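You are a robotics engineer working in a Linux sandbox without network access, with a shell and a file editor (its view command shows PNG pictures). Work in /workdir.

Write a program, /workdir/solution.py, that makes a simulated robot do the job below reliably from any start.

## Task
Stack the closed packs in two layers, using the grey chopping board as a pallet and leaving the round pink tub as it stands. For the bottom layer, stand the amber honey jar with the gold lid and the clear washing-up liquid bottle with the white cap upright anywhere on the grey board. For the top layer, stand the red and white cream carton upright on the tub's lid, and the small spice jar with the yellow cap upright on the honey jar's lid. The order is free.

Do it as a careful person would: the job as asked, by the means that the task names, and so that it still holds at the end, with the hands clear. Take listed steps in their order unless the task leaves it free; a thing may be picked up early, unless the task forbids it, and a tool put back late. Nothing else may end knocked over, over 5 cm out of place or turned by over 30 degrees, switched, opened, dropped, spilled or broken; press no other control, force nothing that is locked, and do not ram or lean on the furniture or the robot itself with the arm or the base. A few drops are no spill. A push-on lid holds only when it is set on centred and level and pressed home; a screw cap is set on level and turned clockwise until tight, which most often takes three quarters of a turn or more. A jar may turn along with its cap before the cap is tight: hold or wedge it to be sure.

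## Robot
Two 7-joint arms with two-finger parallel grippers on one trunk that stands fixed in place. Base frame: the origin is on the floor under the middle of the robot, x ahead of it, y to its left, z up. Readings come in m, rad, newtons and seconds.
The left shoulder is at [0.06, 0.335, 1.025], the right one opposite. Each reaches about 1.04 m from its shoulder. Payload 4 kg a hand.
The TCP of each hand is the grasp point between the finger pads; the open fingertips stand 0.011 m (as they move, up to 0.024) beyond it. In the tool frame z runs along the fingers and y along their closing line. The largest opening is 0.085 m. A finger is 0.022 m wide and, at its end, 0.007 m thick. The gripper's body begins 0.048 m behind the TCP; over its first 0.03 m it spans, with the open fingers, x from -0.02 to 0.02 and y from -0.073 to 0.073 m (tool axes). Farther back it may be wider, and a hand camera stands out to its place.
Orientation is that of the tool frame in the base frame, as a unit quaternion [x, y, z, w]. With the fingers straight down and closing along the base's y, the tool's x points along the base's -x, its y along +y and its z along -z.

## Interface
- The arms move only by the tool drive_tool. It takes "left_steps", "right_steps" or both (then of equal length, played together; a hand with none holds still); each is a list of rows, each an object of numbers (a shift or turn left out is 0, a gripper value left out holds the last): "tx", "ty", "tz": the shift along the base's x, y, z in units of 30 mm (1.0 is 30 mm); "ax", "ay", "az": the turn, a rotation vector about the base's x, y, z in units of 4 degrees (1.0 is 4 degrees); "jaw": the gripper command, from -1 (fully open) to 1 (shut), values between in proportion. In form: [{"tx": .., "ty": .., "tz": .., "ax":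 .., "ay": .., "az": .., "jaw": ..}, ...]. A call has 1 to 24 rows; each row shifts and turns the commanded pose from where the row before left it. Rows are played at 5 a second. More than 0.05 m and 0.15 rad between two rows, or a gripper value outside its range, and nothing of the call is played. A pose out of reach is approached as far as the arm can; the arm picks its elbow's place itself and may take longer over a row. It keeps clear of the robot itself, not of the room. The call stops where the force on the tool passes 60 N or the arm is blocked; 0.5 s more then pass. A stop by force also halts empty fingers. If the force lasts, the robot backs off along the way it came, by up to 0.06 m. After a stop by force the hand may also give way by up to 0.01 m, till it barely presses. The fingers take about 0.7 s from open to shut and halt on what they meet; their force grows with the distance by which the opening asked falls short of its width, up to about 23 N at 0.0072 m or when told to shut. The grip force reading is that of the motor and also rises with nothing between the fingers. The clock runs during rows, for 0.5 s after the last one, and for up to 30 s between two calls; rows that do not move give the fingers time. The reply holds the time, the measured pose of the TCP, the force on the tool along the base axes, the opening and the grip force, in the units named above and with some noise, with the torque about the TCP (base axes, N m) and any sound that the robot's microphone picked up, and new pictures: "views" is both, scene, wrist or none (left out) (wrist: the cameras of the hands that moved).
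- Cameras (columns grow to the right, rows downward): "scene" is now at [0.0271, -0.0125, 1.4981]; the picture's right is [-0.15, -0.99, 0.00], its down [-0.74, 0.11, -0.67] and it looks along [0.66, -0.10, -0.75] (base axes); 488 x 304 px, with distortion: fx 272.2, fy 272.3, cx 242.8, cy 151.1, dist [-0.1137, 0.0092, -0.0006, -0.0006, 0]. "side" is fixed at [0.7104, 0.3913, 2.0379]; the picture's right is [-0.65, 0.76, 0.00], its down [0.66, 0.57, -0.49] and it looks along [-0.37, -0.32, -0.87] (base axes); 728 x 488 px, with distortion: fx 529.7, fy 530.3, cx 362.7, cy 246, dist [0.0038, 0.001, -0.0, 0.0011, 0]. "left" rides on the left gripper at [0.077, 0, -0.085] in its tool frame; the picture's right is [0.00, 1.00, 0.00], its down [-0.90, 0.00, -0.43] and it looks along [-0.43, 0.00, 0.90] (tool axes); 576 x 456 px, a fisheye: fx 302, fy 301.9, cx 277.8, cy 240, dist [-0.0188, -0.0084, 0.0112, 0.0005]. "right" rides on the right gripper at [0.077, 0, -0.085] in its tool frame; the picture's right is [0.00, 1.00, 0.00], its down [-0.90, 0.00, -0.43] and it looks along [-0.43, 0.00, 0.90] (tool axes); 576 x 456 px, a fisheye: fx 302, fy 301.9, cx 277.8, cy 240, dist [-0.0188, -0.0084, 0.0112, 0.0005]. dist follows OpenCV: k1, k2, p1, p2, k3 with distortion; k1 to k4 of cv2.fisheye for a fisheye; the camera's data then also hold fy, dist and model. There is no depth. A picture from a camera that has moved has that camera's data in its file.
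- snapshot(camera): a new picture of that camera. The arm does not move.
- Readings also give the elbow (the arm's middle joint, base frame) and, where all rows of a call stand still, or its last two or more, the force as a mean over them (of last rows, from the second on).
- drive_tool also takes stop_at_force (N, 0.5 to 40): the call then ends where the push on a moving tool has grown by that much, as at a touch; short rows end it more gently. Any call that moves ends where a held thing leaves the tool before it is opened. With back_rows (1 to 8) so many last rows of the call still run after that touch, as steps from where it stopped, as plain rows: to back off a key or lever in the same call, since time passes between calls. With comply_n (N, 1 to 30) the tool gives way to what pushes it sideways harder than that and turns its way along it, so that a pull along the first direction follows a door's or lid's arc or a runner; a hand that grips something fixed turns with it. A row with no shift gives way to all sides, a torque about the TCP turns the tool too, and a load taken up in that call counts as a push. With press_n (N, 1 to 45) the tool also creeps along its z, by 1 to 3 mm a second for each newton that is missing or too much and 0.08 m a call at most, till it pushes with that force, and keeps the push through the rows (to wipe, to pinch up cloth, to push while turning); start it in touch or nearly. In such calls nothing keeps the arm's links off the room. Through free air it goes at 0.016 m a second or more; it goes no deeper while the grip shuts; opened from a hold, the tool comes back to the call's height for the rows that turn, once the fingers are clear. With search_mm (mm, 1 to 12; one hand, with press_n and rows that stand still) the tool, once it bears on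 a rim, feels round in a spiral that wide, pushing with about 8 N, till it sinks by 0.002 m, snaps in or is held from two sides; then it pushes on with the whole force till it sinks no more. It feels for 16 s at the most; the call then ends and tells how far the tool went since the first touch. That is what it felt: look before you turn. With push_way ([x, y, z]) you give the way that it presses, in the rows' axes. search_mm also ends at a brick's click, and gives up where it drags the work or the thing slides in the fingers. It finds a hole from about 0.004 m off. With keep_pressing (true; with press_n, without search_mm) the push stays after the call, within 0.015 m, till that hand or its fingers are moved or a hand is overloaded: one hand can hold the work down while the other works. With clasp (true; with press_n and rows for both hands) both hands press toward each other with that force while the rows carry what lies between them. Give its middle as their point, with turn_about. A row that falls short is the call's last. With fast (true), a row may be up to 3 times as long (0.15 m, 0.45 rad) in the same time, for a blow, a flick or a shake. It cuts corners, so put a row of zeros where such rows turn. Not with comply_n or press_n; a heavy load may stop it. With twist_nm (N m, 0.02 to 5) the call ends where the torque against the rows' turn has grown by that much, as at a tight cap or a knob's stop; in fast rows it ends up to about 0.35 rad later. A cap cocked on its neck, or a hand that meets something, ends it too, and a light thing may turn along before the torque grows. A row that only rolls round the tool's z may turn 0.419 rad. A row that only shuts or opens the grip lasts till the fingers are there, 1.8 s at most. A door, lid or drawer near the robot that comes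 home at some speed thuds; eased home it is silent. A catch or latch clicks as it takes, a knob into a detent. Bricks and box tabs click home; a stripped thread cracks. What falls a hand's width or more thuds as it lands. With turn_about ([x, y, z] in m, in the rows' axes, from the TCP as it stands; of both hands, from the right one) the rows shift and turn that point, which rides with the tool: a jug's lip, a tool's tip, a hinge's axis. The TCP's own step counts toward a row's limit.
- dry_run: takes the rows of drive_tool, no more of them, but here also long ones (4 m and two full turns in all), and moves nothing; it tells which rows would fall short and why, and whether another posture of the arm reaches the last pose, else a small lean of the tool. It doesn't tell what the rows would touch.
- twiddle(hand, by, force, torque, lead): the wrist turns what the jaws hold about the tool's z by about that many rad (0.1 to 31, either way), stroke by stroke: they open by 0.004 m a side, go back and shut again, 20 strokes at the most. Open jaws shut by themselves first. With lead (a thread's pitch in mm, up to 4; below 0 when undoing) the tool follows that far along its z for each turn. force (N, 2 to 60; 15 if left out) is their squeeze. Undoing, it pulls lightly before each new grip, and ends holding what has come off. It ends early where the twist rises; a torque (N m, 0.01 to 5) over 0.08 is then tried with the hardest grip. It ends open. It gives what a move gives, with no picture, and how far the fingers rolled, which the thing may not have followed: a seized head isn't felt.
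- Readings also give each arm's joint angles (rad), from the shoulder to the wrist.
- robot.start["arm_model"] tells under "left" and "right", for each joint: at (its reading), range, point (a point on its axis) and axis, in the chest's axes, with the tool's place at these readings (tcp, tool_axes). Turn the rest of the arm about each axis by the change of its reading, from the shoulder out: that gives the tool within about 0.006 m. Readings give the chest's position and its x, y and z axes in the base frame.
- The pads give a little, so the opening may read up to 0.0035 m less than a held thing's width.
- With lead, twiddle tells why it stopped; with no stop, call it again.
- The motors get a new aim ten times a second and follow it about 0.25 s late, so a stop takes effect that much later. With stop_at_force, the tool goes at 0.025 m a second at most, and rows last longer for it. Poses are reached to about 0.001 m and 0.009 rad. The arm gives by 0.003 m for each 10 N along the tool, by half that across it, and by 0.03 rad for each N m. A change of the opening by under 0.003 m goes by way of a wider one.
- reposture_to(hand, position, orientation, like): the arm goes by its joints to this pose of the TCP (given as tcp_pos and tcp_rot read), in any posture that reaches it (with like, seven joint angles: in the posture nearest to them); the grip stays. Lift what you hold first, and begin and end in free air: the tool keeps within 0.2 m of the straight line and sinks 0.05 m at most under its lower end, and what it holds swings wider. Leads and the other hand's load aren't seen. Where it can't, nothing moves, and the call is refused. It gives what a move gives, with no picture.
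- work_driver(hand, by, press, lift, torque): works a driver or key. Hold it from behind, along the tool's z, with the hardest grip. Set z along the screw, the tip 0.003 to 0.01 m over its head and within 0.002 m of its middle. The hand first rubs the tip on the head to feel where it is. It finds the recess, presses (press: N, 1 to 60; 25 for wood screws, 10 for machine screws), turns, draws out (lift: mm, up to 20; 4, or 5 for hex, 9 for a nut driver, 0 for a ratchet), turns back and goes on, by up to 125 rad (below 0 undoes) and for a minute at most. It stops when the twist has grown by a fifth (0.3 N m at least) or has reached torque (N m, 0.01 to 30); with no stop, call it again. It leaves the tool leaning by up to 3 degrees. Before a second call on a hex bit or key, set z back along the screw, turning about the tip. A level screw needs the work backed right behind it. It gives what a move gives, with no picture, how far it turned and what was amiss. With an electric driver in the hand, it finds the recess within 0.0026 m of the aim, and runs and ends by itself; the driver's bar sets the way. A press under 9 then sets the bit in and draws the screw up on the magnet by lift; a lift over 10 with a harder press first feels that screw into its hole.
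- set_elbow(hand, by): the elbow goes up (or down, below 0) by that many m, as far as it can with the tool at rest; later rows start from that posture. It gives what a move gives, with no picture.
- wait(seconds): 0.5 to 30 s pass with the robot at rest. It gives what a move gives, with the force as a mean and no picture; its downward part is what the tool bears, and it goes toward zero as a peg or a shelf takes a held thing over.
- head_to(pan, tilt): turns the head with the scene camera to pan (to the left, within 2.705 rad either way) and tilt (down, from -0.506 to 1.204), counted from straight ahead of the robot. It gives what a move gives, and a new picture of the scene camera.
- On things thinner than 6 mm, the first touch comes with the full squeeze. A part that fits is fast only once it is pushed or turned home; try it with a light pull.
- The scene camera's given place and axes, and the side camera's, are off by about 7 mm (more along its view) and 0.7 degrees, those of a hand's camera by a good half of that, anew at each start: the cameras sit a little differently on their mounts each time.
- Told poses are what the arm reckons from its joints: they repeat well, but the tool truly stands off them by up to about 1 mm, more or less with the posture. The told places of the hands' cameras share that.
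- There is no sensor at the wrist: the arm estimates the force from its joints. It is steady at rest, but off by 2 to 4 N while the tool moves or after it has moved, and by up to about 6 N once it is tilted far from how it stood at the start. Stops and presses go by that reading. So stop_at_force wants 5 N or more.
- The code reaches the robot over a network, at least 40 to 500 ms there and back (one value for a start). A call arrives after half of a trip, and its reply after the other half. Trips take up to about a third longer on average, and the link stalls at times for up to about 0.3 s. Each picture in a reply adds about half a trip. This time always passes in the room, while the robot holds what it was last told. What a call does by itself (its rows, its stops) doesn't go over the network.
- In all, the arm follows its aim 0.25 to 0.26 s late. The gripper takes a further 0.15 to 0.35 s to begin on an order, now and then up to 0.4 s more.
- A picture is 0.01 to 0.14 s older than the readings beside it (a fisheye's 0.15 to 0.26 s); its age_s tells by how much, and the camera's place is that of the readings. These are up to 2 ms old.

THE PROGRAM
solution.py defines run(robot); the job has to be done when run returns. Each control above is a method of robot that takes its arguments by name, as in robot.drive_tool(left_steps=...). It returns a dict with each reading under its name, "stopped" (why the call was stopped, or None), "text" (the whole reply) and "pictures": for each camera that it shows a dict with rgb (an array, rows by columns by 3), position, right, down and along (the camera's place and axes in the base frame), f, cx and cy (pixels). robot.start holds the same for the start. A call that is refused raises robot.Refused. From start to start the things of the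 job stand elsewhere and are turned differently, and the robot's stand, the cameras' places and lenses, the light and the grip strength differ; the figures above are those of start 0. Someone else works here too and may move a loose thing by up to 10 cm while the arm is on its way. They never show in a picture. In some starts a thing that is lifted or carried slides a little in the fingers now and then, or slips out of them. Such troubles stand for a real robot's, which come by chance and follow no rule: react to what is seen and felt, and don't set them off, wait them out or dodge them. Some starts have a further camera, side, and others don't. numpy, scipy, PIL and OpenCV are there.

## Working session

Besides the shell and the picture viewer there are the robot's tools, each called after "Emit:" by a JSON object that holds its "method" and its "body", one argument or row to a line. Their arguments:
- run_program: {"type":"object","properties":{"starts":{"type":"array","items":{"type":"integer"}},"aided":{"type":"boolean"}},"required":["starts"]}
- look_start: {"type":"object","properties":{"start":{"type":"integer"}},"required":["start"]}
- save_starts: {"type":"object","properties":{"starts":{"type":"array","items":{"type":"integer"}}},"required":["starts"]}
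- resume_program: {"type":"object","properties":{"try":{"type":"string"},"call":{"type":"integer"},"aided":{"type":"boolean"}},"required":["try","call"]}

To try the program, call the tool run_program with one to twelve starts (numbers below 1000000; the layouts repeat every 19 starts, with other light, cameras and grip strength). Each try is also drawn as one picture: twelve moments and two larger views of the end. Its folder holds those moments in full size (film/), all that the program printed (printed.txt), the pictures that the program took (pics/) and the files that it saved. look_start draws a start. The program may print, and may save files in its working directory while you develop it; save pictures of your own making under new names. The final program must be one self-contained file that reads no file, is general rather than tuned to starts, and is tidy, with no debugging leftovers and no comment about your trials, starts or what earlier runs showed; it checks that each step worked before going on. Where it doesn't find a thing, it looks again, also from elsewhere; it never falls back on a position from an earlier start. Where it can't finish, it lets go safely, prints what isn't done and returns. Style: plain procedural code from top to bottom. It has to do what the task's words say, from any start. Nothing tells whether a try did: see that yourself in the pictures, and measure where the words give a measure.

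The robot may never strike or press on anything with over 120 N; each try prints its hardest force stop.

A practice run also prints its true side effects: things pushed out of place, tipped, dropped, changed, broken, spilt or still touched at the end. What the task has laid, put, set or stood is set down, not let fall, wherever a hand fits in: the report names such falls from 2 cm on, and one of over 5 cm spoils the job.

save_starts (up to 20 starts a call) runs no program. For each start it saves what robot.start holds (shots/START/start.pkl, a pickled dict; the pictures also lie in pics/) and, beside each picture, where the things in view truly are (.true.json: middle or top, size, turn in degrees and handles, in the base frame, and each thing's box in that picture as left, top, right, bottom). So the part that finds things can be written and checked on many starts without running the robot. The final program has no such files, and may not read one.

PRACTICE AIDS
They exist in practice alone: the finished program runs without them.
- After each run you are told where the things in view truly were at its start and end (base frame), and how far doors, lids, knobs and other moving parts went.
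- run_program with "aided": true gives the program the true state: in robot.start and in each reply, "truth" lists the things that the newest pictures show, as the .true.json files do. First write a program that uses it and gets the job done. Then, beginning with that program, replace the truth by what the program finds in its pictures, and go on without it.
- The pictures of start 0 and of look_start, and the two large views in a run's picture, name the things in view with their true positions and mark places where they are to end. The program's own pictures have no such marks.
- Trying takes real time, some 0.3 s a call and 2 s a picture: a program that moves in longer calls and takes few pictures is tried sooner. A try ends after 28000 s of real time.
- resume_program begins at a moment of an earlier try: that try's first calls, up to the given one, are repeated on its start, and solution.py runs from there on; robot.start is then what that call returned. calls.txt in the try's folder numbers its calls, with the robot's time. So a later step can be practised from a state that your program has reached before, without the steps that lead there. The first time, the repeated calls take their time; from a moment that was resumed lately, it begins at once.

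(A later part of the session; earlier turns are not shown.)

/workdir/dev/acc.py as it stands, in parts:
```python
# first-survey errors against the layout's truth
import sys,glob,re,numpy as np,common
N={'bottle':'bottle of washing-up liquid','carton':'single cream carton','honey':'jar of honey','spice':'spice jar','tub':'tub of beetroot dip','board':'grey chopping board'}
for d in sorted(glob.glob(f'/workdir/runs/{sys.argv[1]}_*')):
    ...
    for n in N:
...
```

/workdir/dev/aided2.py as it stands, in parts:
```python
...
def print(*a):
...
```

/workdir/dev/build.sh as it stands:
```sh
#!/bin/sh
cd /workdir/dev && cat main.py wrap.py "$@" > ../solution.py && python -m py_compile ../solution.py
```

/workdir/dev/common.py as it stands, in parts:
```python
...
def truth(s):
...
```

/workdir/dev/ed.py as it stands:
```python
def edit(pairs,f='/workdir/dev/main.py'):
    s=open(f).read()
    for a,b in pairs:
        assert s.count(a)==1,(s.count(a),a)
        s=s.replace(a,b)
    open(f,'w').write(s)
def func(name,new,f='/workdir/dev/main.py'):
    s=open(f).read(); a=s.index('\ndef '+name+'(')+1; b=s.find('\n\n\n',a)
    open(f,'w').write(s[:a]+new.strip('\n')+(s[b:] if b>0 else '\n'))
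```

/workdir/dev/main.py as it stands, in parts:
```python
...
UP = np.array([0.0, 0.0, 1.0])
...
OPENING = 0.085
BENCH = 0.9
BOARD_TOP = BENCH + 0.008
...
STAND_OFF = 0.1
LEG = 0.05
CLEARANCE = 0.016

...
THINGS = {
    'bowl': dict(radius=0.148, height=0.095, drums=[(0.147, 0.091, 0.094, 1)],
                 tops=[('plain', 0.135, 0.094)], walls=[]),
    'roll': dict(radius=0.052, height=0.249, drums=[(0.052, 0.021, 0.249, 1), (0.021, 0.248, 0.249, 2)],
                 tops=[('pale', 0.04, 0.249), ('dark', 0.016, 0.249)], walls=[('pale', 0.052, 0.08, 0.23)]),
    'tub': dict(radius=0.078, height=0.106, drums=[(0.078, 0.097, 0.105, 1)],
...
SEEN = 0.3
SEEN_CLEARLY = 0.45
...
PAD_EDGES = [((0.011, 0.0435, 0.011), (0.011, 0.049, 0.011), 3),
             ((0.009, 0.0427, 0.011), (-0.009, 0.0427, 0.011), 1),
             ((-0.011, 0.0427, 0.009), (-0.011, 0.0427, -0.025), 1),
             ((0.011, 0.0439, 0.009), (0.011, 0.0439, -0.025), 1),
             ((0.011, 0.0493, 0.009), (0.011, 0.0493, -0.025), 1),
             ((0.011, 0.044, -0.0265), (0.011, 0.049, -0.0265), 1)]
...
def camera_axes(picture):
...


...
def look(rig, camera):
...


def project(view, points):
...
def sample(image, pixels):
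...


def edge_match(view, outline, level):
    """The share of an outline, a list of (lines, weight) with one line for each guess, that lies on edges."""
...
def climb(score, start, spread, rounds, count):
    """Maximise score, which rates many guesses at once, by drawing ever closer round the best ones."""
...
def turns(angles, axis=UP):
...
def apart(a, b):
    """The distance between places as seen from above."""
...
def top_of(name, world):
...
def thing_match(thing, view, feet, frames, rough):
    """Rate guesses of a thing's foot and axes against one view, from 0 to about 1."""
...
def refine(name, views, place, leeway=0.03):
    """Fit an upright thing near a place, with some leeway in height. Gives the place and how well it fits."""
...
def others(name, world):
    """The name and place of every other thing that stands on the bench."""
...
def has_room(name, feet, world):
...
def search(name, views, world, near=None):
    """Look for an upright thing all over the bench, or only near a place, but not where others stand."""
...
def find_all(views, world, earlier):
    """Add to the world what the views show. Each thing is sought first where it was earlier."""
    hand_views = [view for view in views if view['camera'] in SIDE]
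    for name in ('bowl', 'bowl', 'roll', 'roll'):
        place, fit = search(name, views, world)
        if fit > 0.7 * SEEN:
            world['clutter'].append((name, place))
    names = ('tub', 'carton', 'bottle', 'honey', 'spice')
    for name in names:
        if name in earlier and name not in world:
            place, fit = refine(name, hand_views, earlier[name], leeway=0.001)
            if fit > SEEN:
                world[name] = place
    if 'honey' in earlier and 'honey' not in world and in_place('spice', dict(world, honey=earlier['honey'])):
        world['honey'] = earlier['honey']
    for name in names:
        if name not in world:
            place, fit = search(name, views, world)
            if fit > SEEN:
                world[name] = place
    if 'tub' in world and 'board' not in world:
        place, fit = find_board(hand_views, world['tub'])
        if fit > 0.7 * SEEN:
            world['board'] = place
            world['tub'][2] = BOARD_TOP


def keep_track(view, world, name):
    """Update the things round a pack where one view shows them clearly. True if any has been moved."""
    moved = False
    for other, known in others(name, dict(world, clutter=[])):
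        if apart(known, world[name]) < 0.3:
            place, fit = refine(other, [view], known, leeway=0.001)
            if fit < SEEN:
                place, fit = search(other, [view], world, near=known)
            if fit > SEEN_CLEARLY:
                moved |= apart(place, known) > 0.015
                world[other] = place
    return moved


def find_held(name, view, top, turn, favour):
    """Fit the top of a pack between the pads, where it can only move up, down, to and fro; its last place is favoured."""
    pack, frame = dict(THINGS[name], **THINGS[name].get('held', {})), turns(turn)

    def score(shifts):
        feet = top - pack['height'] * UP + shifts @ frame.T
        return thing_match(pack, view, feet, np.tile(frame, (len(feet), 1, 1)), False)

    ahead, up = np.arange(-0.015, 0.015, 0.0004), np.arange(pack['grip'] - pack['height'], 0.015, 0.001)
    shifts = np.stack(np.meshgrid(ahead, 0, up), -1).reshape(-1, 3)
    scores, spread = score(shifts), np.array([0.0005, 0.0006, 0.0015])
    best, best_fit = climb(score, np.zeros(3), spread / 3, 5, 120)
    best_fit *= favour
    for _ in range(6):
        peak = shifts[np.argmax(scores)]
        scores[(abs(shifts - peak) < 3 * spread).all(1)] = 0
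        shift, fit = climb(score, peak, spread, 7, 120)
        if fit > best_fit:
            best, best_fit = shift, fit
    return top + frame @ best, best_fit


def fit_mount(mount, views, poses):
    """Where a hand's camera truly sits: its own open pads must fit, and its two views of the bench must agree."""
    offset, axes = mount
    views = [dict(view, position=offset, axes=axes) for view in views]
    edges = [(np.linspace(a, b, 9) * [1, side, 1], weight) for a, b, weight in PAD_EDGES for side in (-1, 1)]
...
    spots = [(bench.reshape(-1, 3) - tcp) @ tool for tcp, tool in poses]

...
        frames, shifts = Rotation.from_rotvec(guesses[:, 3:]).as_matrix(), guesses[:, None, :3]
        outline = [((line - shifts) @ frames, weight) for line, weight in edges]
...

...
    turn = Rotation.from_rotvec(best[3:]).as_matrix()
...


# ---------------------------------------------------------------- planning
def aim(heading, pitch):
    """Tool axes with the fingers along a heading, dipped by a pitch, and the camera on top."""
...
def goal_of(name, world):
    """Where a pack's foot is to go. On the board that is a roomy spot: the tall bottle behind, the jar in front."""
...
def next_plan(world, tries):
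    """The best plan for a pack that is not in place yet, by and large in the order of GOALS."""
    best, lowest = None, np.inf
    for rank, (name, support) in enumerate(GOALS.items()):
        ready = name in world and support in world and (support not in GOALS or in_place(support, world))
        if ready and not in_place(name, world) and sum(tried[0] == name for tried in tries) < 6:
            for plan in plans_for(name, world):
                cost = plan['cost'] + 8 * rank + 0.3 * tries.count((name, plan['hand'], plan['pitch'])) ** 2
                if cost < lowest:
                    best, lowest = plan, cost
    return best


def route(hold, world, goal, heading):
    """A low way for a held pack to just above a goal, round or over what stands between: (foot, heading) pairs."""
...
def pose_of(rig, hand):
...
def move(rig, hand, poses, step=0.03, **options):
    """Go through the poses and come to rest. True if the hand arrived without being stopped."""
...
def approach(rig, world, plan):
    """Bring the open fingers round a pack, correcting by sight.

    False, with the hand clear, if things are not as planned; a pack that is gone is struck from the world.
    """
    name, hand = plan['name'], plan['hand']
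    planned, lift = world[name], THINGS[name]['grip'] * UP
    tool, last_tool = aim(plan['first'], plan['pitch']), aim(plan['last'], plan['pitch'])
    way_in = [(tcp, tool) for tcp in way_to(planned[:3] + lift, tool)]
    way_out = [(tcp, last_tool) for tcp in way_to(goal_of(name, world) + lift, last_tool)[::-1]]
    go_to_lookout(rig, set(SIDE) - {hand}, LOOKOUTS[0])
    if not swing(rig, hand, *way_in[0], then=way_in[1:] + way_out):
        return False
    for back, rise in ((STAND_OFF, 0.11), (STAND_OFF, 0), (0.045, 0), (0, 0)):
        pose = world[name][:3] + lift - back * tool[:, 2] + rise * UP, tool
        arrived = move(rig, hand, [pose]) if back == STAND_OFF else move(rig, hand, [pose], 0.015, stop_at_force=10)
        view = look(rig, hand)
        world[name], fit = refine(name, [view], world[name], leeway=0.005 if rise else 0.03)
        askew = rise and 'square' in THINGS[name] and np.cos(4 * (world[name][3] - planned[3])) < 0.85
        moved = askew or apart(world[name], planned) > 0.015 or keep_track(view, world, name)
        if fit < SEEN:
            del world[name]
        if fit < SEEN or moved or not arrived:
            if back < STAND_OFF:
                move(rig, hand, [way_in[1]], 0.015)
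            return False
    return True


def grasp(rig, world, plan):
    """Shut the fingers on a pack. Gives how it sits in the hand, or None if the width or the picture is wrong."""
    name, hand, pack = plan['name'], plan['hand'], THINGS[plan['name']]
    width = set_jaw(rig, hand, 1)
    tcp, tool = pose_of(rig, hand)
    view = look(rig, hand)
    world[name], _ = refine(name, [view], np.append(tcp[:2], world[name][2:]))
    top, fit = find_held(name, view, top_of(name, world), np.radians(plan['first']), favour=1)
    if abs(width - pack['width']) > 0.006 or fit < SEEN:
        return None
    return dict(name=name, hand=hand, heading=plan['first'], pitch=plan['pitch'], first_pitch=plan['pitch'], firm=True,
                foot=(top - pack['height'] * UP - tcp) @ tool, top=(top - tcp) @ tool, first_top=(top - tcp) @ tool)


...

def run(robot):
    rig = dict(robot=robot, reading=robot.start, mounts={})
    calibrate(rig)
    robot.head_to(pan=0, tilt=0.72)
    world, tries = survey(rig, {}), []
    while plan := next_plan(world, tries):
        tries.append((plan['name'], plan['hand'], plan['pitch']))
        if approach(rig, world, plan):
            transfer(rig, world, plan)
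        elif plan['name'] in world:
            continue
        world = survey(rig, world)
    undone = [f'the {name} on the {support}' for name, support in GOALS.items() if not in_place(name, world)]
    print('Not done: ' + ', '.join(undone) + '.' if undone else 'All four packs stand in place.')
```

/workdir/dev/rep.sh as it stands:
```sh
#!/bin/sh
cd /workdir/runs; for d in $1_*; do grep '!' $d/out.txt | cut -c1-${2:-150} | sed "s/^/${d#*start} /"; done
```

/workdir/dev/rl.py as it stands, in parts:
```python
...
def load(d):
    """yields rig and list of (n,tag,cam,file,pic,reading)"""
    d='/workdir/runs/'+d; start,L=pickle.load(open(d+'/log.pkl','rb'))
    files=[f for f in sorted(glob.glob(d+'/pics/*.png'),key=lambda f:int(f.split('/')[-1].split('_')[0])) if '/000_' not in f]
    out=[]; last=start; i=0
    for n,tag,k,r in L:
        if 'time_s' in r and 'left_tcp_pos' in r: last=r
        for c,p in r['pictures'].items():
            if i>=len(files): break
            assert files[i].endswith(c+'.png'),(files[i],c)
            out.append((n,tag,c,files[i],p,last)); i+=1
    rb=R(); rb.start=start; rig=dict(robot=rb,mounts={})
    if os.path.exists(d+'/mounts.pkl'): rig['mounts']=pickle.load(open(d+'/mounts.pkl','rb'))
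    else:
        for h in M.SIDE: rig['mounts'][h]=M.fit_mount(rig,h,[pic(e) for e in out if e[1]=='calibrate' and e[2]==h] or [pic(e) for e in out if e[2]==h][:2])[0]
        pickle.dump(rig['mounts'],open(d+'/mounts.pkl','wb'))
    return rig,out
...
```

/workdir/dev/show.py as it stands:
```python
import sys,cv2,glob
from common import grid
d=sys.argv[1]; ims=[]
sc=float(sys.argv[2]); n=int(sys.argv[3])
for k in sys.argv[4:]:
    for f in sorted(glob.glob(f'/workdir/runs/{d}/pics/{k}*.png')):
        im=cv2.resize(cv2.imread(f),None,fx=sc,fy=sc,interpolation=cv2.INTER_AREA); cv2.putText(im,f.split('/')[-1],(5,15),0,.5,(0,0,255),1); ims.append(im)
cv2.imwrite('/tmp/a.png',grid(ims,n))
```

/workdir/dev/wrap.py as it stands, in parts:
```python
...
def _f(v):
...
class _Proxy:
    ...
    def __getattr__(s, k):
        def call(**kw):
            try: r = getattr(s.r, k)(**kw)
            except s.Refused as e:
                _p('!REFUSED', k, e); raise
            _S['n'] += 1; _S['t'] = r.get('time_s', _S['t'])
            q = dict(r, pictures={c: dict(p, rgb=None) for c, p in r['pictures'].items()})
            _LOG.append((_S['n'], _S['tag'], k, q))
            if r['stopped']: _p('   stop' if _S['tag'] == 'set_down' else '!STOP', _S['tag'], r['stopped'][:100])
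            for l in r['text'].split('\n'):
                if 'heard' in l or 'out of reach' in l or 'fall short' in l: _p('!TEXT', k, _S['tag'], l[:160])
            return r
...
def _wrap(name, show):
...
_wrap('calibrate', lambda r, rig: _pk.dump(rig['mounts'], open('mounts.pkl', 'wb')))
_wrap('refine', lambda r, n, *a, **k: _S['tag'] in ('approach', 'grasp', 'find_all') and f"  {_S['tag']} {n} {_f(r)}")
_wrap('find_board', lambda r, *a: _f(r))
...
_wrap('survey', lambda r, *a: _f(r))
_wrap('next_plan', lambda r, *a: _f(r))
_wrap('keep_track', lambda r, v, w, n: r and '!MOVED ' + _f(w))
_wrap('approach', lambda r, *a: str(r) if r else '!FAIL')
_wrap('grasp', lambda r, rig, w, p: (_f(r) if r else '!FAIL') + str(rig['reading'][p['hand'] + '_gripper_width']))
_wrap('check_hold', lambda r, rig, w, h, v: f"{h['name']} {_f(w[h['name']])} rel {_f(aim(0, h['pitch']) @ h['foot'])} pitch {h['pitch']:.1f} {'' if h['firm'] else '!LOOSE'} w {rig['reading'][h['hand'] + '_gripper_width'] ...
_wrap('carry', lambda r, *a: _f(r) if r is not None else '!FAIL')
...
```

```bash
cd /workdir/dev; ./rep.sh 007; python acc.py 007
```

```text
23 125  210.9 set_down !FAIL
23 128  216.3 set_down !FAIL
23 189  295.8 set_down !FAIL
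23 192  301.3 set_down !FAIL
23 253  382.8 set_down !FAIL
23 256  388.5 set_down !FAIL
23 317  472.9 set_down !FAIL
23 320  478.5 set_down !FAIL
23 381  560.7 set_down !FAIL
23 384  566.5 set_down !FAIL
23 445  648.1 set_down !FAIL
23 448  653.8 set_down !FAIL
27  63  123.7 !STOP carry stopped in row 8 (right hand): the held thing left the tool; the commanded pose is now the measured 
27  63  123.7 carry !FAIL
27 166  265.1 check_hold spice [556 259 897 -100] rel [-1 -6 -90] pitch 55.7 !LOOSE w 0.042 F [-1.3, -0.3, 1.5]
27 166  265.1 carry !FAIL
27 168  267.4 check_hold spice [558 258 924 -99] rel [-1 -6 -90] pitch 56.8 !LOOSE w 0.042 F [-0.7, 0.2, -0.6]
27 171  275.3 check_hold spice [554 307 924 -56] rel [-1 -6 -90] pitch 57.3 !LOOSE w 0.042 F [-1.4, 1.4, -1.3]
27 173  277.1 check_hold spice [554 309 924 -48] rel [-1 -6 -90] pitch 57.3 !LOOSE w 0.042 F [-1.7, 1.4, -0.3]
27 176  282.1 check_hold spice [553 309 898 -53] rel [-1 -6 -89] pitch 56.5 !LOOSE w 0.042 F [-1.5, 1.8, 1.4]
28   7   14.9 !REFUSED reposture_to it found no way there; nothing moved
28  83  159.4 set_down !FAIL
28  86  164.8 set_down !FAIL
29  52  104.3 approach !FAIL
29  57  114.4 keep_track !MOVED {clutter=((bowl [783 -242 896 0]) (bowl [984 -468 903 0]) (roll [753 225 904 0]) (roll [828 543 903 0])) tub=[627 65 908 
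29  57  114.4 approach !FAIL
29  63  126.1 approach !FAIL
29  69  141.3 approach !FAIL
29  74  145.9 keep_track !MOVED {clutter=((bowl [783 -242 896 0]) (bowl [984 -468 903 0]) (roll [753 225 904 0]) (roll [828 543 903 0])) tub=[627 65 908 
29  74  145.9 approach !FAIL
29  93  168.1 check_hold carton [582 -162 913 1142] rel [-5 0 -116] pitch 70.0 !LOOSE w 0.0548 F [-2.1, 0.0, 4.3]
29  93  168.1 carry !FAIL
29  95  170.3 check_hold carton [582 -165 919 1136] rel [-8 0 -120] pitch 70.0 !LOOSE w 0.0548 F [1.5, -1.5, -2.8]
29  97  174.4 check_hold carton [571 -209 924 1233] rel [-8 0 -119] pitch 70.0 !LOOSE w 0.0548 F [0.7, 2.5, -1.8]
29  99  178.2 check_hold carton [560 -256 925 1343] rel [-8 0 -119] pitch 70.0 !LOOSE w 0.0548 F [-0.4, 2.0, -2.6]
29 101  180.7 check_hold carton [555 -276 923 1380] rel [-8 0 -119] pitch 70.0 !LOOSE w 0.0548 F [1.6, 1.1, -2.4]
29 104  185.4 check_hold carton [555 -275 906 1369] rel [-8 0 -120] pitch 70.0 !LOOSE w 0.0548 F [-0.4, 1.3, -0.7]
29 115  208.6 approach !FAIL
29 124  226.2 approach !FAIL
29 133  244.1 approach !FAIL
29 138  257.0 approach !FAIL
29 143  261.4 keep_track !MOVED {clutter=((bowl [784 -243 896 0]) (bowl [986 -470 904 0]) (roll [753 225 904 0]) (roll [828 543 904 0])) tub=[627 64 908 
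29 143  261.4 approach !FAIL
29 162  284.6 keep_track !MOVED {clutter=((bowl [784 -243 896 0]) (bowl [986 -470 904 0]) (roll [753 225 904 0]) (roll [828 543 904 0])) tub=[627 64 908 
29 166  289.5 keep_track !MOVED {clutter=((bowl [784 -243 896 0]) (bowl [986 -470 904 0]) (roll [753 225 904 0]) (roll [828 543 904 0])) tub=[622 84 912 
29 194  338.0 approach !FAIL
29 238  396.8 find_all !MISSING ['honey']
29 243  405.3 find_all !MISSING ['honey']
29 248  429.5 find_all !MISSING ['honey']
30  22   53.6 approach !FAIL
30 117  215.4 keep_track !MOVED {clutter=((bowl [716 -182 901 0]) (bowl [909 -399 904 0]) (roll [705 276 900 0]) (roll [781 591 899 0])) tub=[569 126 895
30 125  233.3 set_down !FAIL
30 128  239.9 set_down !FAIL
30 168  306.0 check_hold honey [500 -225 898 75] rel [3 4 -104] pitch 52.3 !LOOSE w 0.054 F [-1.2, -0.3, -2.9]
30 170  308.3 check_hold honey [497 -218 923 90] rel [3 4 -103] pitch 52.7 !LOOSE w 0.054 F [-1.2, -0.9, -5.3]
30 172  311.4 check_hold honey [501 -171 924 209] rel [3 4 -103] pitch 52.7 !LOOSE w 0.054 F [-1.4, 1.0, -4.6]
30 174  314.6 check_hold honey [505 -124 923 311] rel [3 4 -104] pitch 52.6 !LOOSE w 0.054 F [-2.7, 0.6, -4.3]
30 176  317.9 check_hold honey [509 -77 924 431] rel [3 4 -104] pitch 53.1 !LOOSE w 0.054 F [-1.5, 0.7, -4.9]
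30 178  321.1 check_hold honey [514 -31 924 533] rel [2 4 -104] pitch 53.6 !LOOSE w 0.054 F [-1.8, 0.3, -5.4]
30 180  323.8 check_hold honey [515 -3 923 608] rel [2 4 -104] pitch 53.7 !LOOSE w 0.054 F [-1.0, 0.0, -5.2]
30 180  323.8 keep_track !MOVED {clutter=((bowl [715 -181 901 0]) (bowl [907 -398 904 0]) (roll [704 275 900 0]) (roll [780 591 899 0])) tub=[568 125 895
30 183  332.9 check_hold honey [515 1 925 608] rel [2 5 -104] pitch 53.9 !LOOSE w 0.054 F [-1.8, 0.2, -4.8]
30 186  339.5 check_hold honey [515 -1 899 604] rel [2 4 -104] pitch 53.8 !LOOSE w 0.054 F [-1.6, 0.2, -4.9]
30 186  339.5 set_down !FAIL
30 189  345.9 check_hold honey [515 -1 900 604] rel [2 4 -104] pitch 53.8 !LOOSE w 0.054 F [-1.7, -0.3, -4.9]
30 189  345.9 set_down !FAIL
30 191  348.2 check_hold honey [514 -2 924 601] rel [2 4 -104] pitch 53.9 !LOOSE w 0.054 F [-1.1, -0.1, -5.7]
30 193  351.3 check_hold honey [512 -48 924 493] rel [2 4 -104] pitch 53.6 !LOOSE w 0.054 F [-1.1, 0.6, -5.9]
30 195  354.5 check_hold honey [506 -95 924 381] rel [2 4 -104] pitch 53.3 !LOOSE w 0.054 F [-1.0, 0.9, -4.5]
30 197  357.8 check_hold honey [509 -140 921 274] rel [1 4 -107] pitch 57.5 !LOOSE w 0.054 F [-1.9, 1.4, -4.6]
30 199  360.9 check_hold honey [501 -179 924 182] rel [1 4 -107] pitch 58.3 !LOOSE w 0.054 F [-0.8, 0.9, -4.6]
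30 201  363.9 check_hold honey [496 -226 924 73] rel [1 4 -107] pitch 58.4 !LOOSE w 0.054 F [-1.2, 0.3, -4.7]
30 203  366.9 check_hold honey [496 -274 923 -49] rel [0 4 -108] pitch 60.9 !LOOSE w 0.054 F [-0.9, -0.6, -4.4]
30 206  372.4 check_hold honey [494 -272 899 -45] rel [-0 4 -108] pitch 62.0 !LOOSE w 0.054 F [-1.1, 0.4, -4.0]
30 242  434.2 set_down !FAIL
30 245  440.9 set_down !FAIL
30 298  532.5 set_down !FAIL
30 301  539.2 set_down !FAIL
30 354  628.5 set_down !FAIL
30 357  635.2 set_down !FAIL
30 390  693.4 !STOP approach stopped in row 5 (right hand): the force on the tool changed by as much as was asked; the commanded 
30 392  696.8 approach !FAIL
31  72  141.4 check_hold carton [602 -6 1021 322] rel [-1 2 -109] pitch 48.9 !LOOSE w 0.0547 F [-2.0, -0.8, -1.8]
31  74  143.8 check_hold carton [597 1 1028 350] rel [-2 2 -110] pitch 49.4 !LOOSE w 0.0547 F [-1.9, -0.6, -3.1]
31  76  146.7 check_hold carton [611 46 1030 472] rel [-2 3 -111] pitch 49.4 !LOOSE w 0.0547 F [-1.1, 0.9, -2.3]
31  78  149.1 check_hold carton [623 73 1030 544] rel [-2 2 -110] pitch 49.4 !LOOSE w 0.0547 F [-0.9, -0.5, -1.5]
31  81  154.3 check_hold carton [622 75 1016 540] rel [-2 2 -110] pitch 49.5 !LOOSE w 0.0547 F [-2.7, -1.2, -0.3]
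32   7   14.5 !REFUSED reposture_to it found no way there; nothing moved
32  45   97.4 set_down !FAIL
32  73  154.5 check_hold carton [523 -78 904 -310] rel [2 -1 -123] pitch 33.1 !LOOSE w 0.055 F [-1.9, -3.2, 4.2]
32  73  154.5 carry !FAIL
32  75  156.7 check_hold carton [519 -76 921 -310] rel [3 -1 -124] pitch 30.0 !LOOSE w 0.055 F [-2.3, -1.9, -1.8]
32  77  161.1 check_hold carton [527 -121 923 -310] rel [3 -1 -125] pitch 30.0 !LOOSE w 0.055 F [-1.6, -0.5, -1.1]
32  78  165.6 move !SHORT [1 2 4][1.11, 0.511, -0.028, 1.696, 1.508, 0.721, -1.977]
32  79  165.6 check_hold carton [519 -164 928 -289] rel [3 -1 -125] pitch 30.0 !LOOSE w 0.0269 F [1.2, 1.7, 5.3]
32  81  173.8 move !SHORT [0 -0 4][1.105, 0.51, -0.035, 1.682, 1.477, 0.721, -1.944]
32  82  173.8 check_hold carton [516 -165 928 -290] rel [3 -1 -125] pitch 30.0 !LOOSE w 0.0269 F [-0.4, -1.4, 11.3]
32  84  182.0 move !SHORT [0 -0 4][1.107, 0.508, -0.03, 1.698, 1.508, 0.71, -1.972]
32  85  182.0 check_hold carton [517 -166 928 -299] rel [3 -1 -125] pitch 30.0 !LOOSE w 0.0269 F [0.4, -0.4, 15.2]
32  87  190.2 move !SHORT [1 -1 4][1.107, 0.511, -0.031, 1.691, 1.503, 0.712, -1.969]
32  88  190.2 check_hold carton [517 -167 928 -298] rel [3 -1 -125] pitch 30.0 !LOOSE w 0.0269 F [-1.9, 0.7, 20.0]
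32  88  190.2 carry !FAIL
32  89  192.0 move !SHORT [-0 0 -8][1.089, 0.508, -0.045, 1.672, 1.452, 0.705, -1.902]
32  91  193.7 check_hold carton [515 -166 929 -298] rel [3 -1 -125] pitch 30.0 !LOOSE w 0.0269 F [-0.4, -2.4, 3.1]
32 116  242.1 check_hold carton [537 -79 903 -314] rel [2 -1 -126] pitch 31.7 !LOOSE w 0.0547 F [-1.5, -1.9, 4.9]
32 116  242.1 carry !FAIL
32 118  244.9 check_hold carton [538 -79 925 -310] rel [2 -1 -126] pitch 31.7 !LOOSE w 0.0272 F [-0.6, -1.1, 4.6]
32 120  249.9 check_hold carton [539 -127 926 -300] rel [2 -1 -126] pitch 31.7 !LOOSE w 0.0272 F [-0.9, 1.4, 6.5]
32 122  254.0 check_hold carton [538 -160 925 -289] rel [2 -1 -126] pitch 31.7 !LOOSE w 0.0272 F [-0.6, 2.3, 8.6]
32 125  257.7 check_hold carton [537 -162 925 -285] rel [2 -1 -126] pitch 31.7 !LOOSE w 0.0272 F [-0.5, -0.1, 2.3]
32 125  257.7 set_down !FAIL
32 128  261.0 check_hold carton [536 -163 925 -289] rel [2 -1 -126] pitch 31.7 !LOOSE w 0.0272 F [-0.9, -1.6, 2.7]
32 128  261.0 set_down !FAIL
32 131  265.4 check_hold carton [536 -164 925 -294] rel [2 -1 -126] pitch 31.7 !LOOSE w 0.0272 F [-1.6, -2.3, 0.6]
32 156  311.7 check_hold carton [534 -80 905 -329] rel [5 -1 -127] pitch 23.0 !LOOSE w 0.0557 F [0.0, -3.6, 3.9]
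32 156  311.7 carry !FAIL
32 158  313.9 check_hold carton [534 -79 921 -325] rel [6 -1 -127] pitch 23.0 !LOOSE w 0.0547 F [0.2, -1.3, -1.9]
32 160  318.5 check_hold carton [541 -128 923 -323] rel [6 -1 -128] pitch 23.0 !LOOSE w 0.0547 F [-0.8, -1.5, -1.6]
32 162  323.0 check_hold carton [547 -169 923 -307] rel [7 -2 -129] pitch 23.0 !LOOSE w 0.0547 F [0.0, -0.9, -1.8]
32 165  328.6 check_hold carton [546 -169 900 -298] rel [7 -2 -130] pitch 23.0 !LOOSE w 0.0547 F [-0.9, -2.3, 0.6]
32 297  524.6 set_down !FAIL
32 300  530.3 set_down !FAIL
32 371  628.4 set_down !FAIL
32 374  634.0 set_down !FAIL
32 441  730.0 set_down !FAIL
32 444  735.4 set_down !FAIL
32 511  828.1 set_down !FAIL
32 514  833.5 set_down !FAIL
32 587  933.8 set_down !FAIL
32 590  939.5 set_down !FAIL
32 661 1042.5 set_down !FAIL
32 664 1048.1 set_down !FAIL
33   7   14.7 !REFUSED reposture_to it found no way there; nothing moved
33  32   78.5 check_hold bottle [821 128 899 -11] rel [-2 0 -161] pitch 27.8 !LOOSE w 0.0612 F [0.5, 0.6, 2.3]
33  34   81.2 check_hold bottle [825 121 899 -23] rel [-3 0 -187] pitch 29.2 !LOOSE w 0.0297 F [0.0, 2.3, 3.5]
33  36   83.1 check_hold bottle [817 115 922 -48] rel [-3 0 -186] pitch 30.1 !LOOSE w 0.0297 F [-0.7, 2.5, -3.2]
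33  38   86.2 check_hold bottle [799 75 924 -198] rel [-3 0 -186] pitch 30.1 !LOOSE w 0.0297 F [-0.4, 0.4, -1.4]
33  40   89.5 check_hold bottle [772 36 924 -352] rel [-3 0 -186] pitch 30.1 !LOOSE w 0.0297 F [1.3, 1.1, -2.4]
33  42   92.8 check_hold bottle [735 7 924 -508] rel [-3 0 -186] pitch 30.1 !LOOSE w 0.0297 F [-0.2, 1.2, -0.4]
33  44   95.2 check_hold bottle [721 -4 924 -555] rel [-3 0 -187] pitch 30.1 !LOOSE w 0.0297 F [0.8, 1.4, -1.7]
33  47  100.5 check_hold bottle [721 -4 909 -557] rel [-3 0 -186] pitch 30.2 !LOOSE w 0.0297 F [1.2, 0.9, -0.5]
23 bot 7,-2 car 3,-1 hon 3,-2 spi -2,1 tub 2,0 boa 4,3 [78 -0 -88][2 15 9]0.27 [80 -3 -89][10 19 -11]0.28 l28l42r50r50r42r42r50r58
27 bot -6,-5 car 5,4 hon 6,0 spi -2,-8 tub 3,-13 boa -1,-7 [76 -5 -91][-1 60 -5]0.28 [77 5 -86][11 30 22]0.28 l28r42r50r50l50l50
28 bot 1,8 car -1,4 hon 1,4 spi 7,5 tub 1,10 boa -2,8 [71 2 -93][1 65 -3]0.27 [75 4 -79][9 10 18]0.26 l28l50l42r50l50
29 bot 4,-2 car 20,14 hon 24,11 spi 3,-1 tub 9,-8 boa 18,0 [74 0 -82][-3 20 18]0.30 [72 1 -86][12 46 -1]0.31 l28r50r50l22r50r50r58l22l28r22r42r42r42r28l50
30 bot -10,-8 car 0,3 hon -6,3 spi 4,0 tub 7,-2 boa 1,1 [73 7 -87][26 6 25]0.28 [81 3 -93][11 29 -14]0.28 l28l28r50r50r50r42r50r42r58
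31 bot -2,2 car 4,4 hon 6,2 spi 2,3 tub 2,3 boa -1,5 [74 2 -86][4 27 8]0.25 [71 1 -84][5 37 -1]0.27 l28r42r50l50
32 bot -8,5 car -1,6 hon -1,6 spi -6,-1 tub -5,4 boa -5,2 [81 1 -90][10 13 14]0.28 [81 3 -87][-3 8 7]0.29 l22l42l35l35r50r42l50l50l42l42l35l50
33 bot 0,-2 car 5,4 hon 2,2 spi 2,-5 tub 4,-5 boa 1,-5 [81 -4 -88][-13 10 -11]0.30 [74 -1 -84][-5 45 1]0.28 l28r35r50l50
```

```bash
cd /workdir/dev && export OMP_NUM_THREADS=1 OPENBLAS_NUM_THREADS=1
python - <<'E'
from ed import *
func('fit_mount','''
def fit_mount(mount, views, poses):
    """Where a hand's camera truly sits: its own open pads must fit, and its two views of the bench must agree."""
    offset, axes = mount
    views = [dict(view, position=offset, axes=axes) for view in views]
    edges = [(np.linspace(a, b, 9) * [1, side, 1], weight) for a, b, weight in PAD_EDGES for side in (-1, 1)]
    greys = [np.log(view['rgb'].mean(2, dtype=np.float32) + 10) for view in views]
    grains = [[np.tanh(30 * (cv2.GaussianBlur(grey, (0, 0), blur) - cv2.GaussianBlur(grey, (0, 0), 3 * blur)))
               for blur in (1.2, 3)] for grey in greys]
    x, y, _ = poses[0][0]
    bench = np.stack(np.meshgrid(x + np.arange(-0.05, 0.25, 0.009), y + np.arange(-0.25, 0.25, 0.009), BENCH), -1)
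    spots = [(bench.reshape(-1, 3) - tcp) @ tool for tcp, tool in poses]

    def score(guesses, level, with_bench=True):
        frames, shifts = Rotation.from_rotvec(guesses[:, 3:]).as_matrix(), guesses[:, None, :3]
        outline = [((line - shifts) @ frames, weight) for line, weight in edges]
        value = np.mean([edge_match(view, outline, level) for view in views], 0)
        if with_bench:
            one, two = [sample(grain[level], project(view, (points - shifts) @ frames))
                        for view, grain, points in zip(views, grains, spots)]
            value += (one * two).sum(1) / np.sqrt((one ** 2).sum(1) * (two ** 2).sum(1) + 1e-9)
        return value

    best, _ = climb(lambda g: score(g, 1, False), np.zeros(6), [0.005, 0.004, 0.007, 0, 0, 0], 4, 4000)
    best, _ = climb(lambda g: score(g, 1), best, [0.0001] * 3 + [0.01] * 3, 3, 200)
    best, fit = climb(lambda g: score(g, 0), best, [0.0005] * 3 + [0.002] * 3, 14, 200)
    turn = Rotation.from_rotvec(best[3:]).as_matrix()
    return (best[:3] + turn @ offset, turn @ axes), fit / 2
''')
E
cat > t11.py <<'E'
import sys,glob,time,numpy as np,common,rl,main as M,pickle
np.set_printoptions(precision=0,suppress=True,linewidth=220)
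N={'bottle':'bottle of washing-up liquid','carton':'single cream carton','honey':'jar of honey','spice':'spice jar','tub':'tub of beetroot dip','board':'grey chopping board'}
for d in sorted(glob.glob(f'../runs/{sys.argv[1]}_*')):
    rig,L=rl.load(d[8:]); st=rig['robot'].start; o=[]
    for h in M.SIDE:
        rig['reading']=st; (tcp,tool),p=M.pose_of(rig,h),st['pictures'][h]
        m=rig['mounts'][h]=(p['position']-tcp)@tool,tool.T@M.camera_axes(p)
        V=[];P=[]
        for e in L:
            if e[1]=='calibrate' and e[2]==h: V.append(rl.view(rig,e)); P.append(M.pose_of(rig,h))
        t0=time.time(); r,f=M.fit_mount(m,V,P); rig['mounts'][h]=r
        o.append(f'{r[0]*1000}{M.Rotation.from_matrix(r[1]@m[1].T).as_rotvec()*1000}{f:.2f}'); dt=time.time()-t0
    pickle.dump(rig['mounts'],open(d+'/mounts.pkl','wb'))
    w={'clutter':[]}; M.find_all([rl.view(rig,e) for e in [e for e in L if e[1]=='survey'][:3]],w,{})
    T=common.truth(int(d.split('start')[-1])%19)
    for n in N:
        t=[t for t in T if t['name']==N[n]]
        if t and n in w: o.append('%s %d,%d'%(n[:3],*((w[n][:2]-t[0].get('centre',t[0].get('top'))[:2])*1000).round()))
    print(d[-2:],*o,round(dt,1))
E
python t11.py 007
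```

```text
23 [ 79.  -1. -86.][-4. -1.  3.]0.60 [ 82.  -3. -87.][  4.  -7. -10.]0.60 bot 1,0 car 1,1 hon 2,0 spi 0,0 tub 0,1 boa 0,2 0.9
27 [ 81.  -4. -87.][ 7. -3.  3.]0.61 [ 79.   1. -85.][ 0. -3. -6.]0.62 bot -2,0 car 1,0 hon 1,0 spi 0,-1 tub 0,0 boa -2,0 1.0
28 [ 76.   1. -90.][-7. -8. -8.]0.56 [ 76.   0. -79.][-3. -7. -4.]0.62 bot 0,2 car 1,2 hon 1,1 spi 0,1 tub 0,1 boa -2,3 0.9
29 [ 76.  -2. -81.][-5. -6. -0.]0.62 [ 75.  -1. -84.][-9. -1. -6.]0.65 bot -1,-1 car 1,1 hon 1,1 spi 1,-1 tub 1,0 boa -1,0 1.0
30 [ 74.   2. -87.][ 1. -4. -1.]0.58 [ 83.   4. -92.][ 4. -5.  3.]0.56 bot -2,0 car -2,1 hon -1,1 spi -1,0 tub 0,0 boa -3,1 0.9
31 [ 76.  -1. -85.][ -4.  -2. -13.]0.59 [ 74.   2. -83.][4. 1. 5.]0.64 bot -2,-1 car -1,2 hon 0,1 spi 0,-1 tub 1,0 boa -2,1 1.0
32 [ 82.  -2. -89.][-1.  2. -1.]0.59 [ 83.   2. -86.][-8. -7. -1.]0.64 bot 0,1 car 1,1 hon 2,0 spi 1,0 tub 0,-1 boa -2,1 1.2
33 [ 82.  -2. -87.][-7. -2. -3.]0.70 [ 77.  -1. -82.][-3. -0. -5.]0.66 bot 2,-2 car 2,-1 hon 2,-1 spi 2,-1 tub 2,-2 boa -1,0 1.0
```

```bash
cd /workdir/dev && export OMP_NUM_THREADS=1 OPENBLAS_NUM_THREADS=1 && python - <<'E'
from ed import *
func('keep_track','''
def find_again(name, view, world, leeway):
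    """Fit a thing in one view where it last stood, or else near there at the same height."""
    place, fit = refine(name, [view], world[name], leeway)
    if fit < SEEN:
        place, _ = search(name, [view], world, near=world[name])
        place[2] = world[name][2]
        place, fit = refine(name, [view], place, leeway)
    return place, fit * has_room(name, place, world)


def keep_track(name, view, world):
    """Update the things round a pack where a view shows them clearly. True if any has been moved."""
    moved = False
    for other, known in others(name, dict(world, clutter=[])):
        if apart(known, world[name]) < 0.3:
            place, fit = find_again(other, view, world, leeway=0.001)
            if fit > SEEN_CLEARLY:
                moved |= apart(place, known) > 0.012
                world[other] = place
    return moved
''')
func('find_held','''
def find_held(name, view, turn, first_top, last_top):
    """Fit the top of a pack that may have slid down, or to and fro, between the pads; its last place is favoured."""
    pack, frame = dict(THINGS[name], **THINGS[name].get('held', {})), turns(turn)

    def score(shifts):
        feet = first_top - pack['height'] * UP + shifts @ frame.T
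        return thing_match(pack, view, feet, np.tile(frame, (len(feet), 1, 1)), False)

    ahead, up = np.arange(-0.015, 0.015, 0.0004), np.arange(pack['grip'] - pack['height'] - 0.01, 0.01, 0.001)
    shifts = np.stack(np.meshgrid(ahead, 0, up), -1).reshape(-1, 3)
    scores, spread, fits = score(shifts), np.array([0.0005, 0.0006, 0.0015]), []
    for _ in range(6):
        peak = shifts[np.argmax(scores)]
        scores[(abs(shifts - peak) < 3 * spread).all(1)] = 0
        fits.append(climb(score, peak, spread, 7, 120))
    shift, fit = climb(score, (last_top - first_top) @ frame, spread / 3, 5, 120)
    shift, fit = max(fits + [(shift, 1.08 * fit)], key=lambda found: found[1])
    return first_top + frame @ shift, fit
''')
func('set_jaw','''
def set_opening(rig, hand, opening):
    rig['reading'] = rig['robot'].drive_tool(**{hand + '_steps': [{'jaw': 1 - 2 * opening / OPENING}, {}, {}]})


def opening_of(rig, hand):
    return rig['reading'][hand + '_gripper_width']
''')
edit([("""        if fit > SEEN:
            rig['mounts']""","""        if fit > SEEN_CLEARLY:
            rig['mounts']"""),
("world[name], fit = refine(name, [view], world[name], leeway=0.005 if rise else 0.03)","world[name], fit = find_again(name, view, world, leeway=0.005 if rise else 0.03)"),
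("apart(world[name], planned) > 0.015 or keep_track(view, world, name)","apart(world[name], planned) > 0.012 or keep_track(name, view, world)"),
("for tried in tries) < 6","for tried in tries) < 8"),
])
s=open('main.py').read(); a=s.index('def grasp('); b=s.index('def run(')
s=s[:a]+'''def heading_and_pitch(tool):
    return np.degrees([np.arctan2(tool[1, 2], tool[0, 2]), np.arcsin(-tool[2, 2])])


def grasp(rig, world, hold):
    """Shut the fingers on a pack and note, in tool axes, how it sits. It is held if width and picture are right."""
    name, hand, pack = hold['name'], hold['hand'], THINGS[hold['name']]
    set_opening(rig, hand, 0)
    tcp, tool = pose_of(rig, hand)
    heading, pitch = heading_and_pitch(tool)
    view = look(rig, hand)
    world[name], _ = refine(name, [view], np.append(tcp[:2], world[name][2:]))
    top, fit = find_held(name, view, np.radians(heading), top_of(name, world), top_of(name, world))
    foot = top - pack['height'] * UP
    if foot[2] < LOW:
        foot[2] = np.clip(foot[2], BENCH, BOARD_TOP)
    world[name] = np.append(foot, np.radians(heading))
    top, foot = (top - tcp) @ tool, (foot - tcp) @ tool
    hold.update(held=abs(opening_of(rig, hand) - pack['width']) < 0.006 and fit > SEEN, seen=True, firm=True,
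                heading=heading, pitch=pitch, top=top, foot=foot, first=(pitch, top, foot))


def check_hold(rig, world, hold, view):
    """Measure how far a held pack has slid and tipped, to allow for both. Unseen, it is taken to hang by its top."""
    name, pack, opening = hold['name'], THINGS[hold['name']], opening_of(rig, hold['hand'])
    tcp, tool = pose_of(rig, hold['hand'])
    heading, _ = heading_and_pitch(tool)
    pitch, first_top, first_foot = hold['first']
    top, fit = find_held(name, view, np.radians(heading), tcp + tool @ first_top, tcp + tool @ hold['top'])
    top = (top - tcp) @ tool if fit > SEEN else np.zeros(3)
    ahead, _, up = aim(0, pitch) @ (top - first_top)
    hold.update(held=opening > 0.015, seen=fit > SEEN, heading=heading, top=top,
                firm=up > -0.01 and abs(ahead) < 0.005 and abs(opening - pack['width']) < 0.006,
                pitch=pitch - np.degrees(2 * ahead / pack['height']), foot=first_foot + [-ahead, 0, up] @ aim(0, pitch))
    world[name] = np.append(tcp + tool @ hold['foot'], np.radians(heading))


def held_pose(hold, foot, heading):
    """The pose of the hand that has a held pack upright on a spot."""
    tool = aim(heading, hold['pitch'])
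    return foot - tool @ hold['foot'], tool


def lower(rig, hold, level):
    """Lower a held pack slowly toward a level. True if it was felt to touch."""
    tcp, tool = pose_of(rig, hold['hand'])
    tcp[2] = level + THINGS[hold['name']]['grip'] - 0.016
    move(rig, hold['hand'], [(tcp, tool)], 0.0012, stop_at_force=6)
    return bool(rig['reading']['stopped'])


def regrip(rig, world, hold):
    """Stand a pack that has slid on what is below it, between the loosened fingers, and take it again lower down."""
    name, hand, pack = hold['name'], hold['hand'], THINGS[hold['name']]
    lower(rig, hold, BENCH + 0.01)
    set_opening(rig, hand, pack['width'] + 0.016)
    hold['held'] = False
    world[name][2] = (BENCH + BOARD_TOP) / 2
    place, fit = find_again(name, look(rig, hand), world, leeway=0.03)
    if fit > SEEN and apart(place, world[name]) < 0.03:
        world[name] = place
        pose = place[:3] + pack['grip'] * UP, aim(hold['heading'], hold['first'][0])
        if move(rig, hand, [pose], 0.005, stop_at_force=10):
            grasp(rig, world, hold)


def carry(rig, world, hold, heading, spot):
    """Carry a held pack to just above a spot, or else its goal, with a look at it and round it after each leg.

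    Gives the spot, or None if the pack is lost or its way is blocked.
    """
    name, hand = hold['name'], hold['hand']
    way, stops, regrips = None, 0, 0
    for _ in range(50):
        if not hold['held'] or stops > 3:
            break
        goal = goal_of(name, world) if spot is None else spot
        if way is None:
            way = route(hold, world, goal, heading)
        if not way:
            return goal if apart(goal, world[name]) < 0.03 else np.append(world[name][:2], goal[2])
        if not hold['firm'] and world[name][2] < LOW and regrips < 5:
            regrip(rig, world, hold)
            way, regrips = None, regrips + 1
            continue
        steps = np.diff([world[name][:3]] + [foot for foot, _ in way], axis=0)
        count = 1 if steps[0, 2] > 0.006 else max(1, np.searchsorted(np.cumsum(np.linalg.norm(steps, axis=1)), LEG))
        arrived = move(rig, hand, [held_pose(hold, *point) for point in way[:count]], 0.018)
        arrived &= np.linalg.norm(rig['reading'][hand + '_ft_force']) < 20
        stops += not arrived
        view = look(rig, hand)
        check_hold(rig, world, hold, view)
        way = None if keep_track(name, view, world) or not arrived else way[count:]
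    return None


def set_down(rig, world, hold, spot):
    """Lower a held pack onto a spot. True if it touched at the height of that spot."""
    move(rig, hold['hand'], [held_pose(hold, spot + 0.01 * UP, hold['heading'])], 0.005, stop_at_force=8)
    touched = lower(rig, hold, spot[2])
    check_hold(rig, world, hold, look(rig, hold['hand']))
    if not touched or hold['seen'] and abs(world[hold['name']][2] - spot[2]) > 0.008:
        return False
    world[hold['name']][2] = spot[2]
    return True


def transfer(rig, world, plan):
    """Take a pack to its goal; failing that, stand it where it came from, or else where it is. Then let go."""
    name, hand = plan['name'], plan['hand']
    hold = dict(name=name, hand=hand)
    grasp(rig, world, hold)
    for heading, spot in ((plan['last'], None), (plan['first'], world[name][:3])):
        spot = carry(rig, world, hold, heading, spot)
        if not hold['held'] or spot is not None and any(set_down(rig, world, hold, spot) for _ in range(2)):
            break
    else:
        lower(rig, hold, BENCH)
    set_opening(rig, hand, OPENING)
    tcp, tool = pose_of(rig, hand)
    move(rig, hand, [(tcp - STAND_OFF * tool[:, 2], tool)], 0.015)


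'''+s[b:]
s=s.replace("LEG = 0.05\n","LOW = BOARD_TOP + 0.04\nLEG = 0.05\n")
open('main.py','w').write(s)
edit([("lambda r, v, w, n: r and '!MOVED ' + _f(w))","lambda r, n, v, w: r and '!MOVED ' + _f(dict(w, clutter=0)))"),
("""_wrap('grasp', lambda r, rig, w, p: (_f(r) if r else '!FAIL') + str(rig['reading'][p['hand'] + '_gripper_width']))""","""_wrap('grasp', lambda r, rig, w, p: ('' if p['held'] else '!FAIL') + _f(p) + str(rig['reading'][p['hand'] + '_gripper_width']))
_wrap('regrip', lambda r, rig, w, p: f"!REGRIP {p['name']} {_f(w[p['name']])} {p['held']}")"""),
("_S['tag'] == 'set_down'","_S['tag'] == 'lower'"),
("('approach', 'grasp', 'find_all')","('approach', 'grasp', 'find_all', 'regrip')"),
("else '!LOOSE'}","else '!LOOSE'}{'' if h['seen'] else ' UNSEEN'}"),
("_wrap('next_plan', lambda r, *a: _f(r))","_wrap('next_plan', lambda r, *a: _f(r))\n_wrap('find_held', lambda r, *a: _f(r[1]))"),
],'wrap.py')
E
./build.sh
```

```text
(no output)
```

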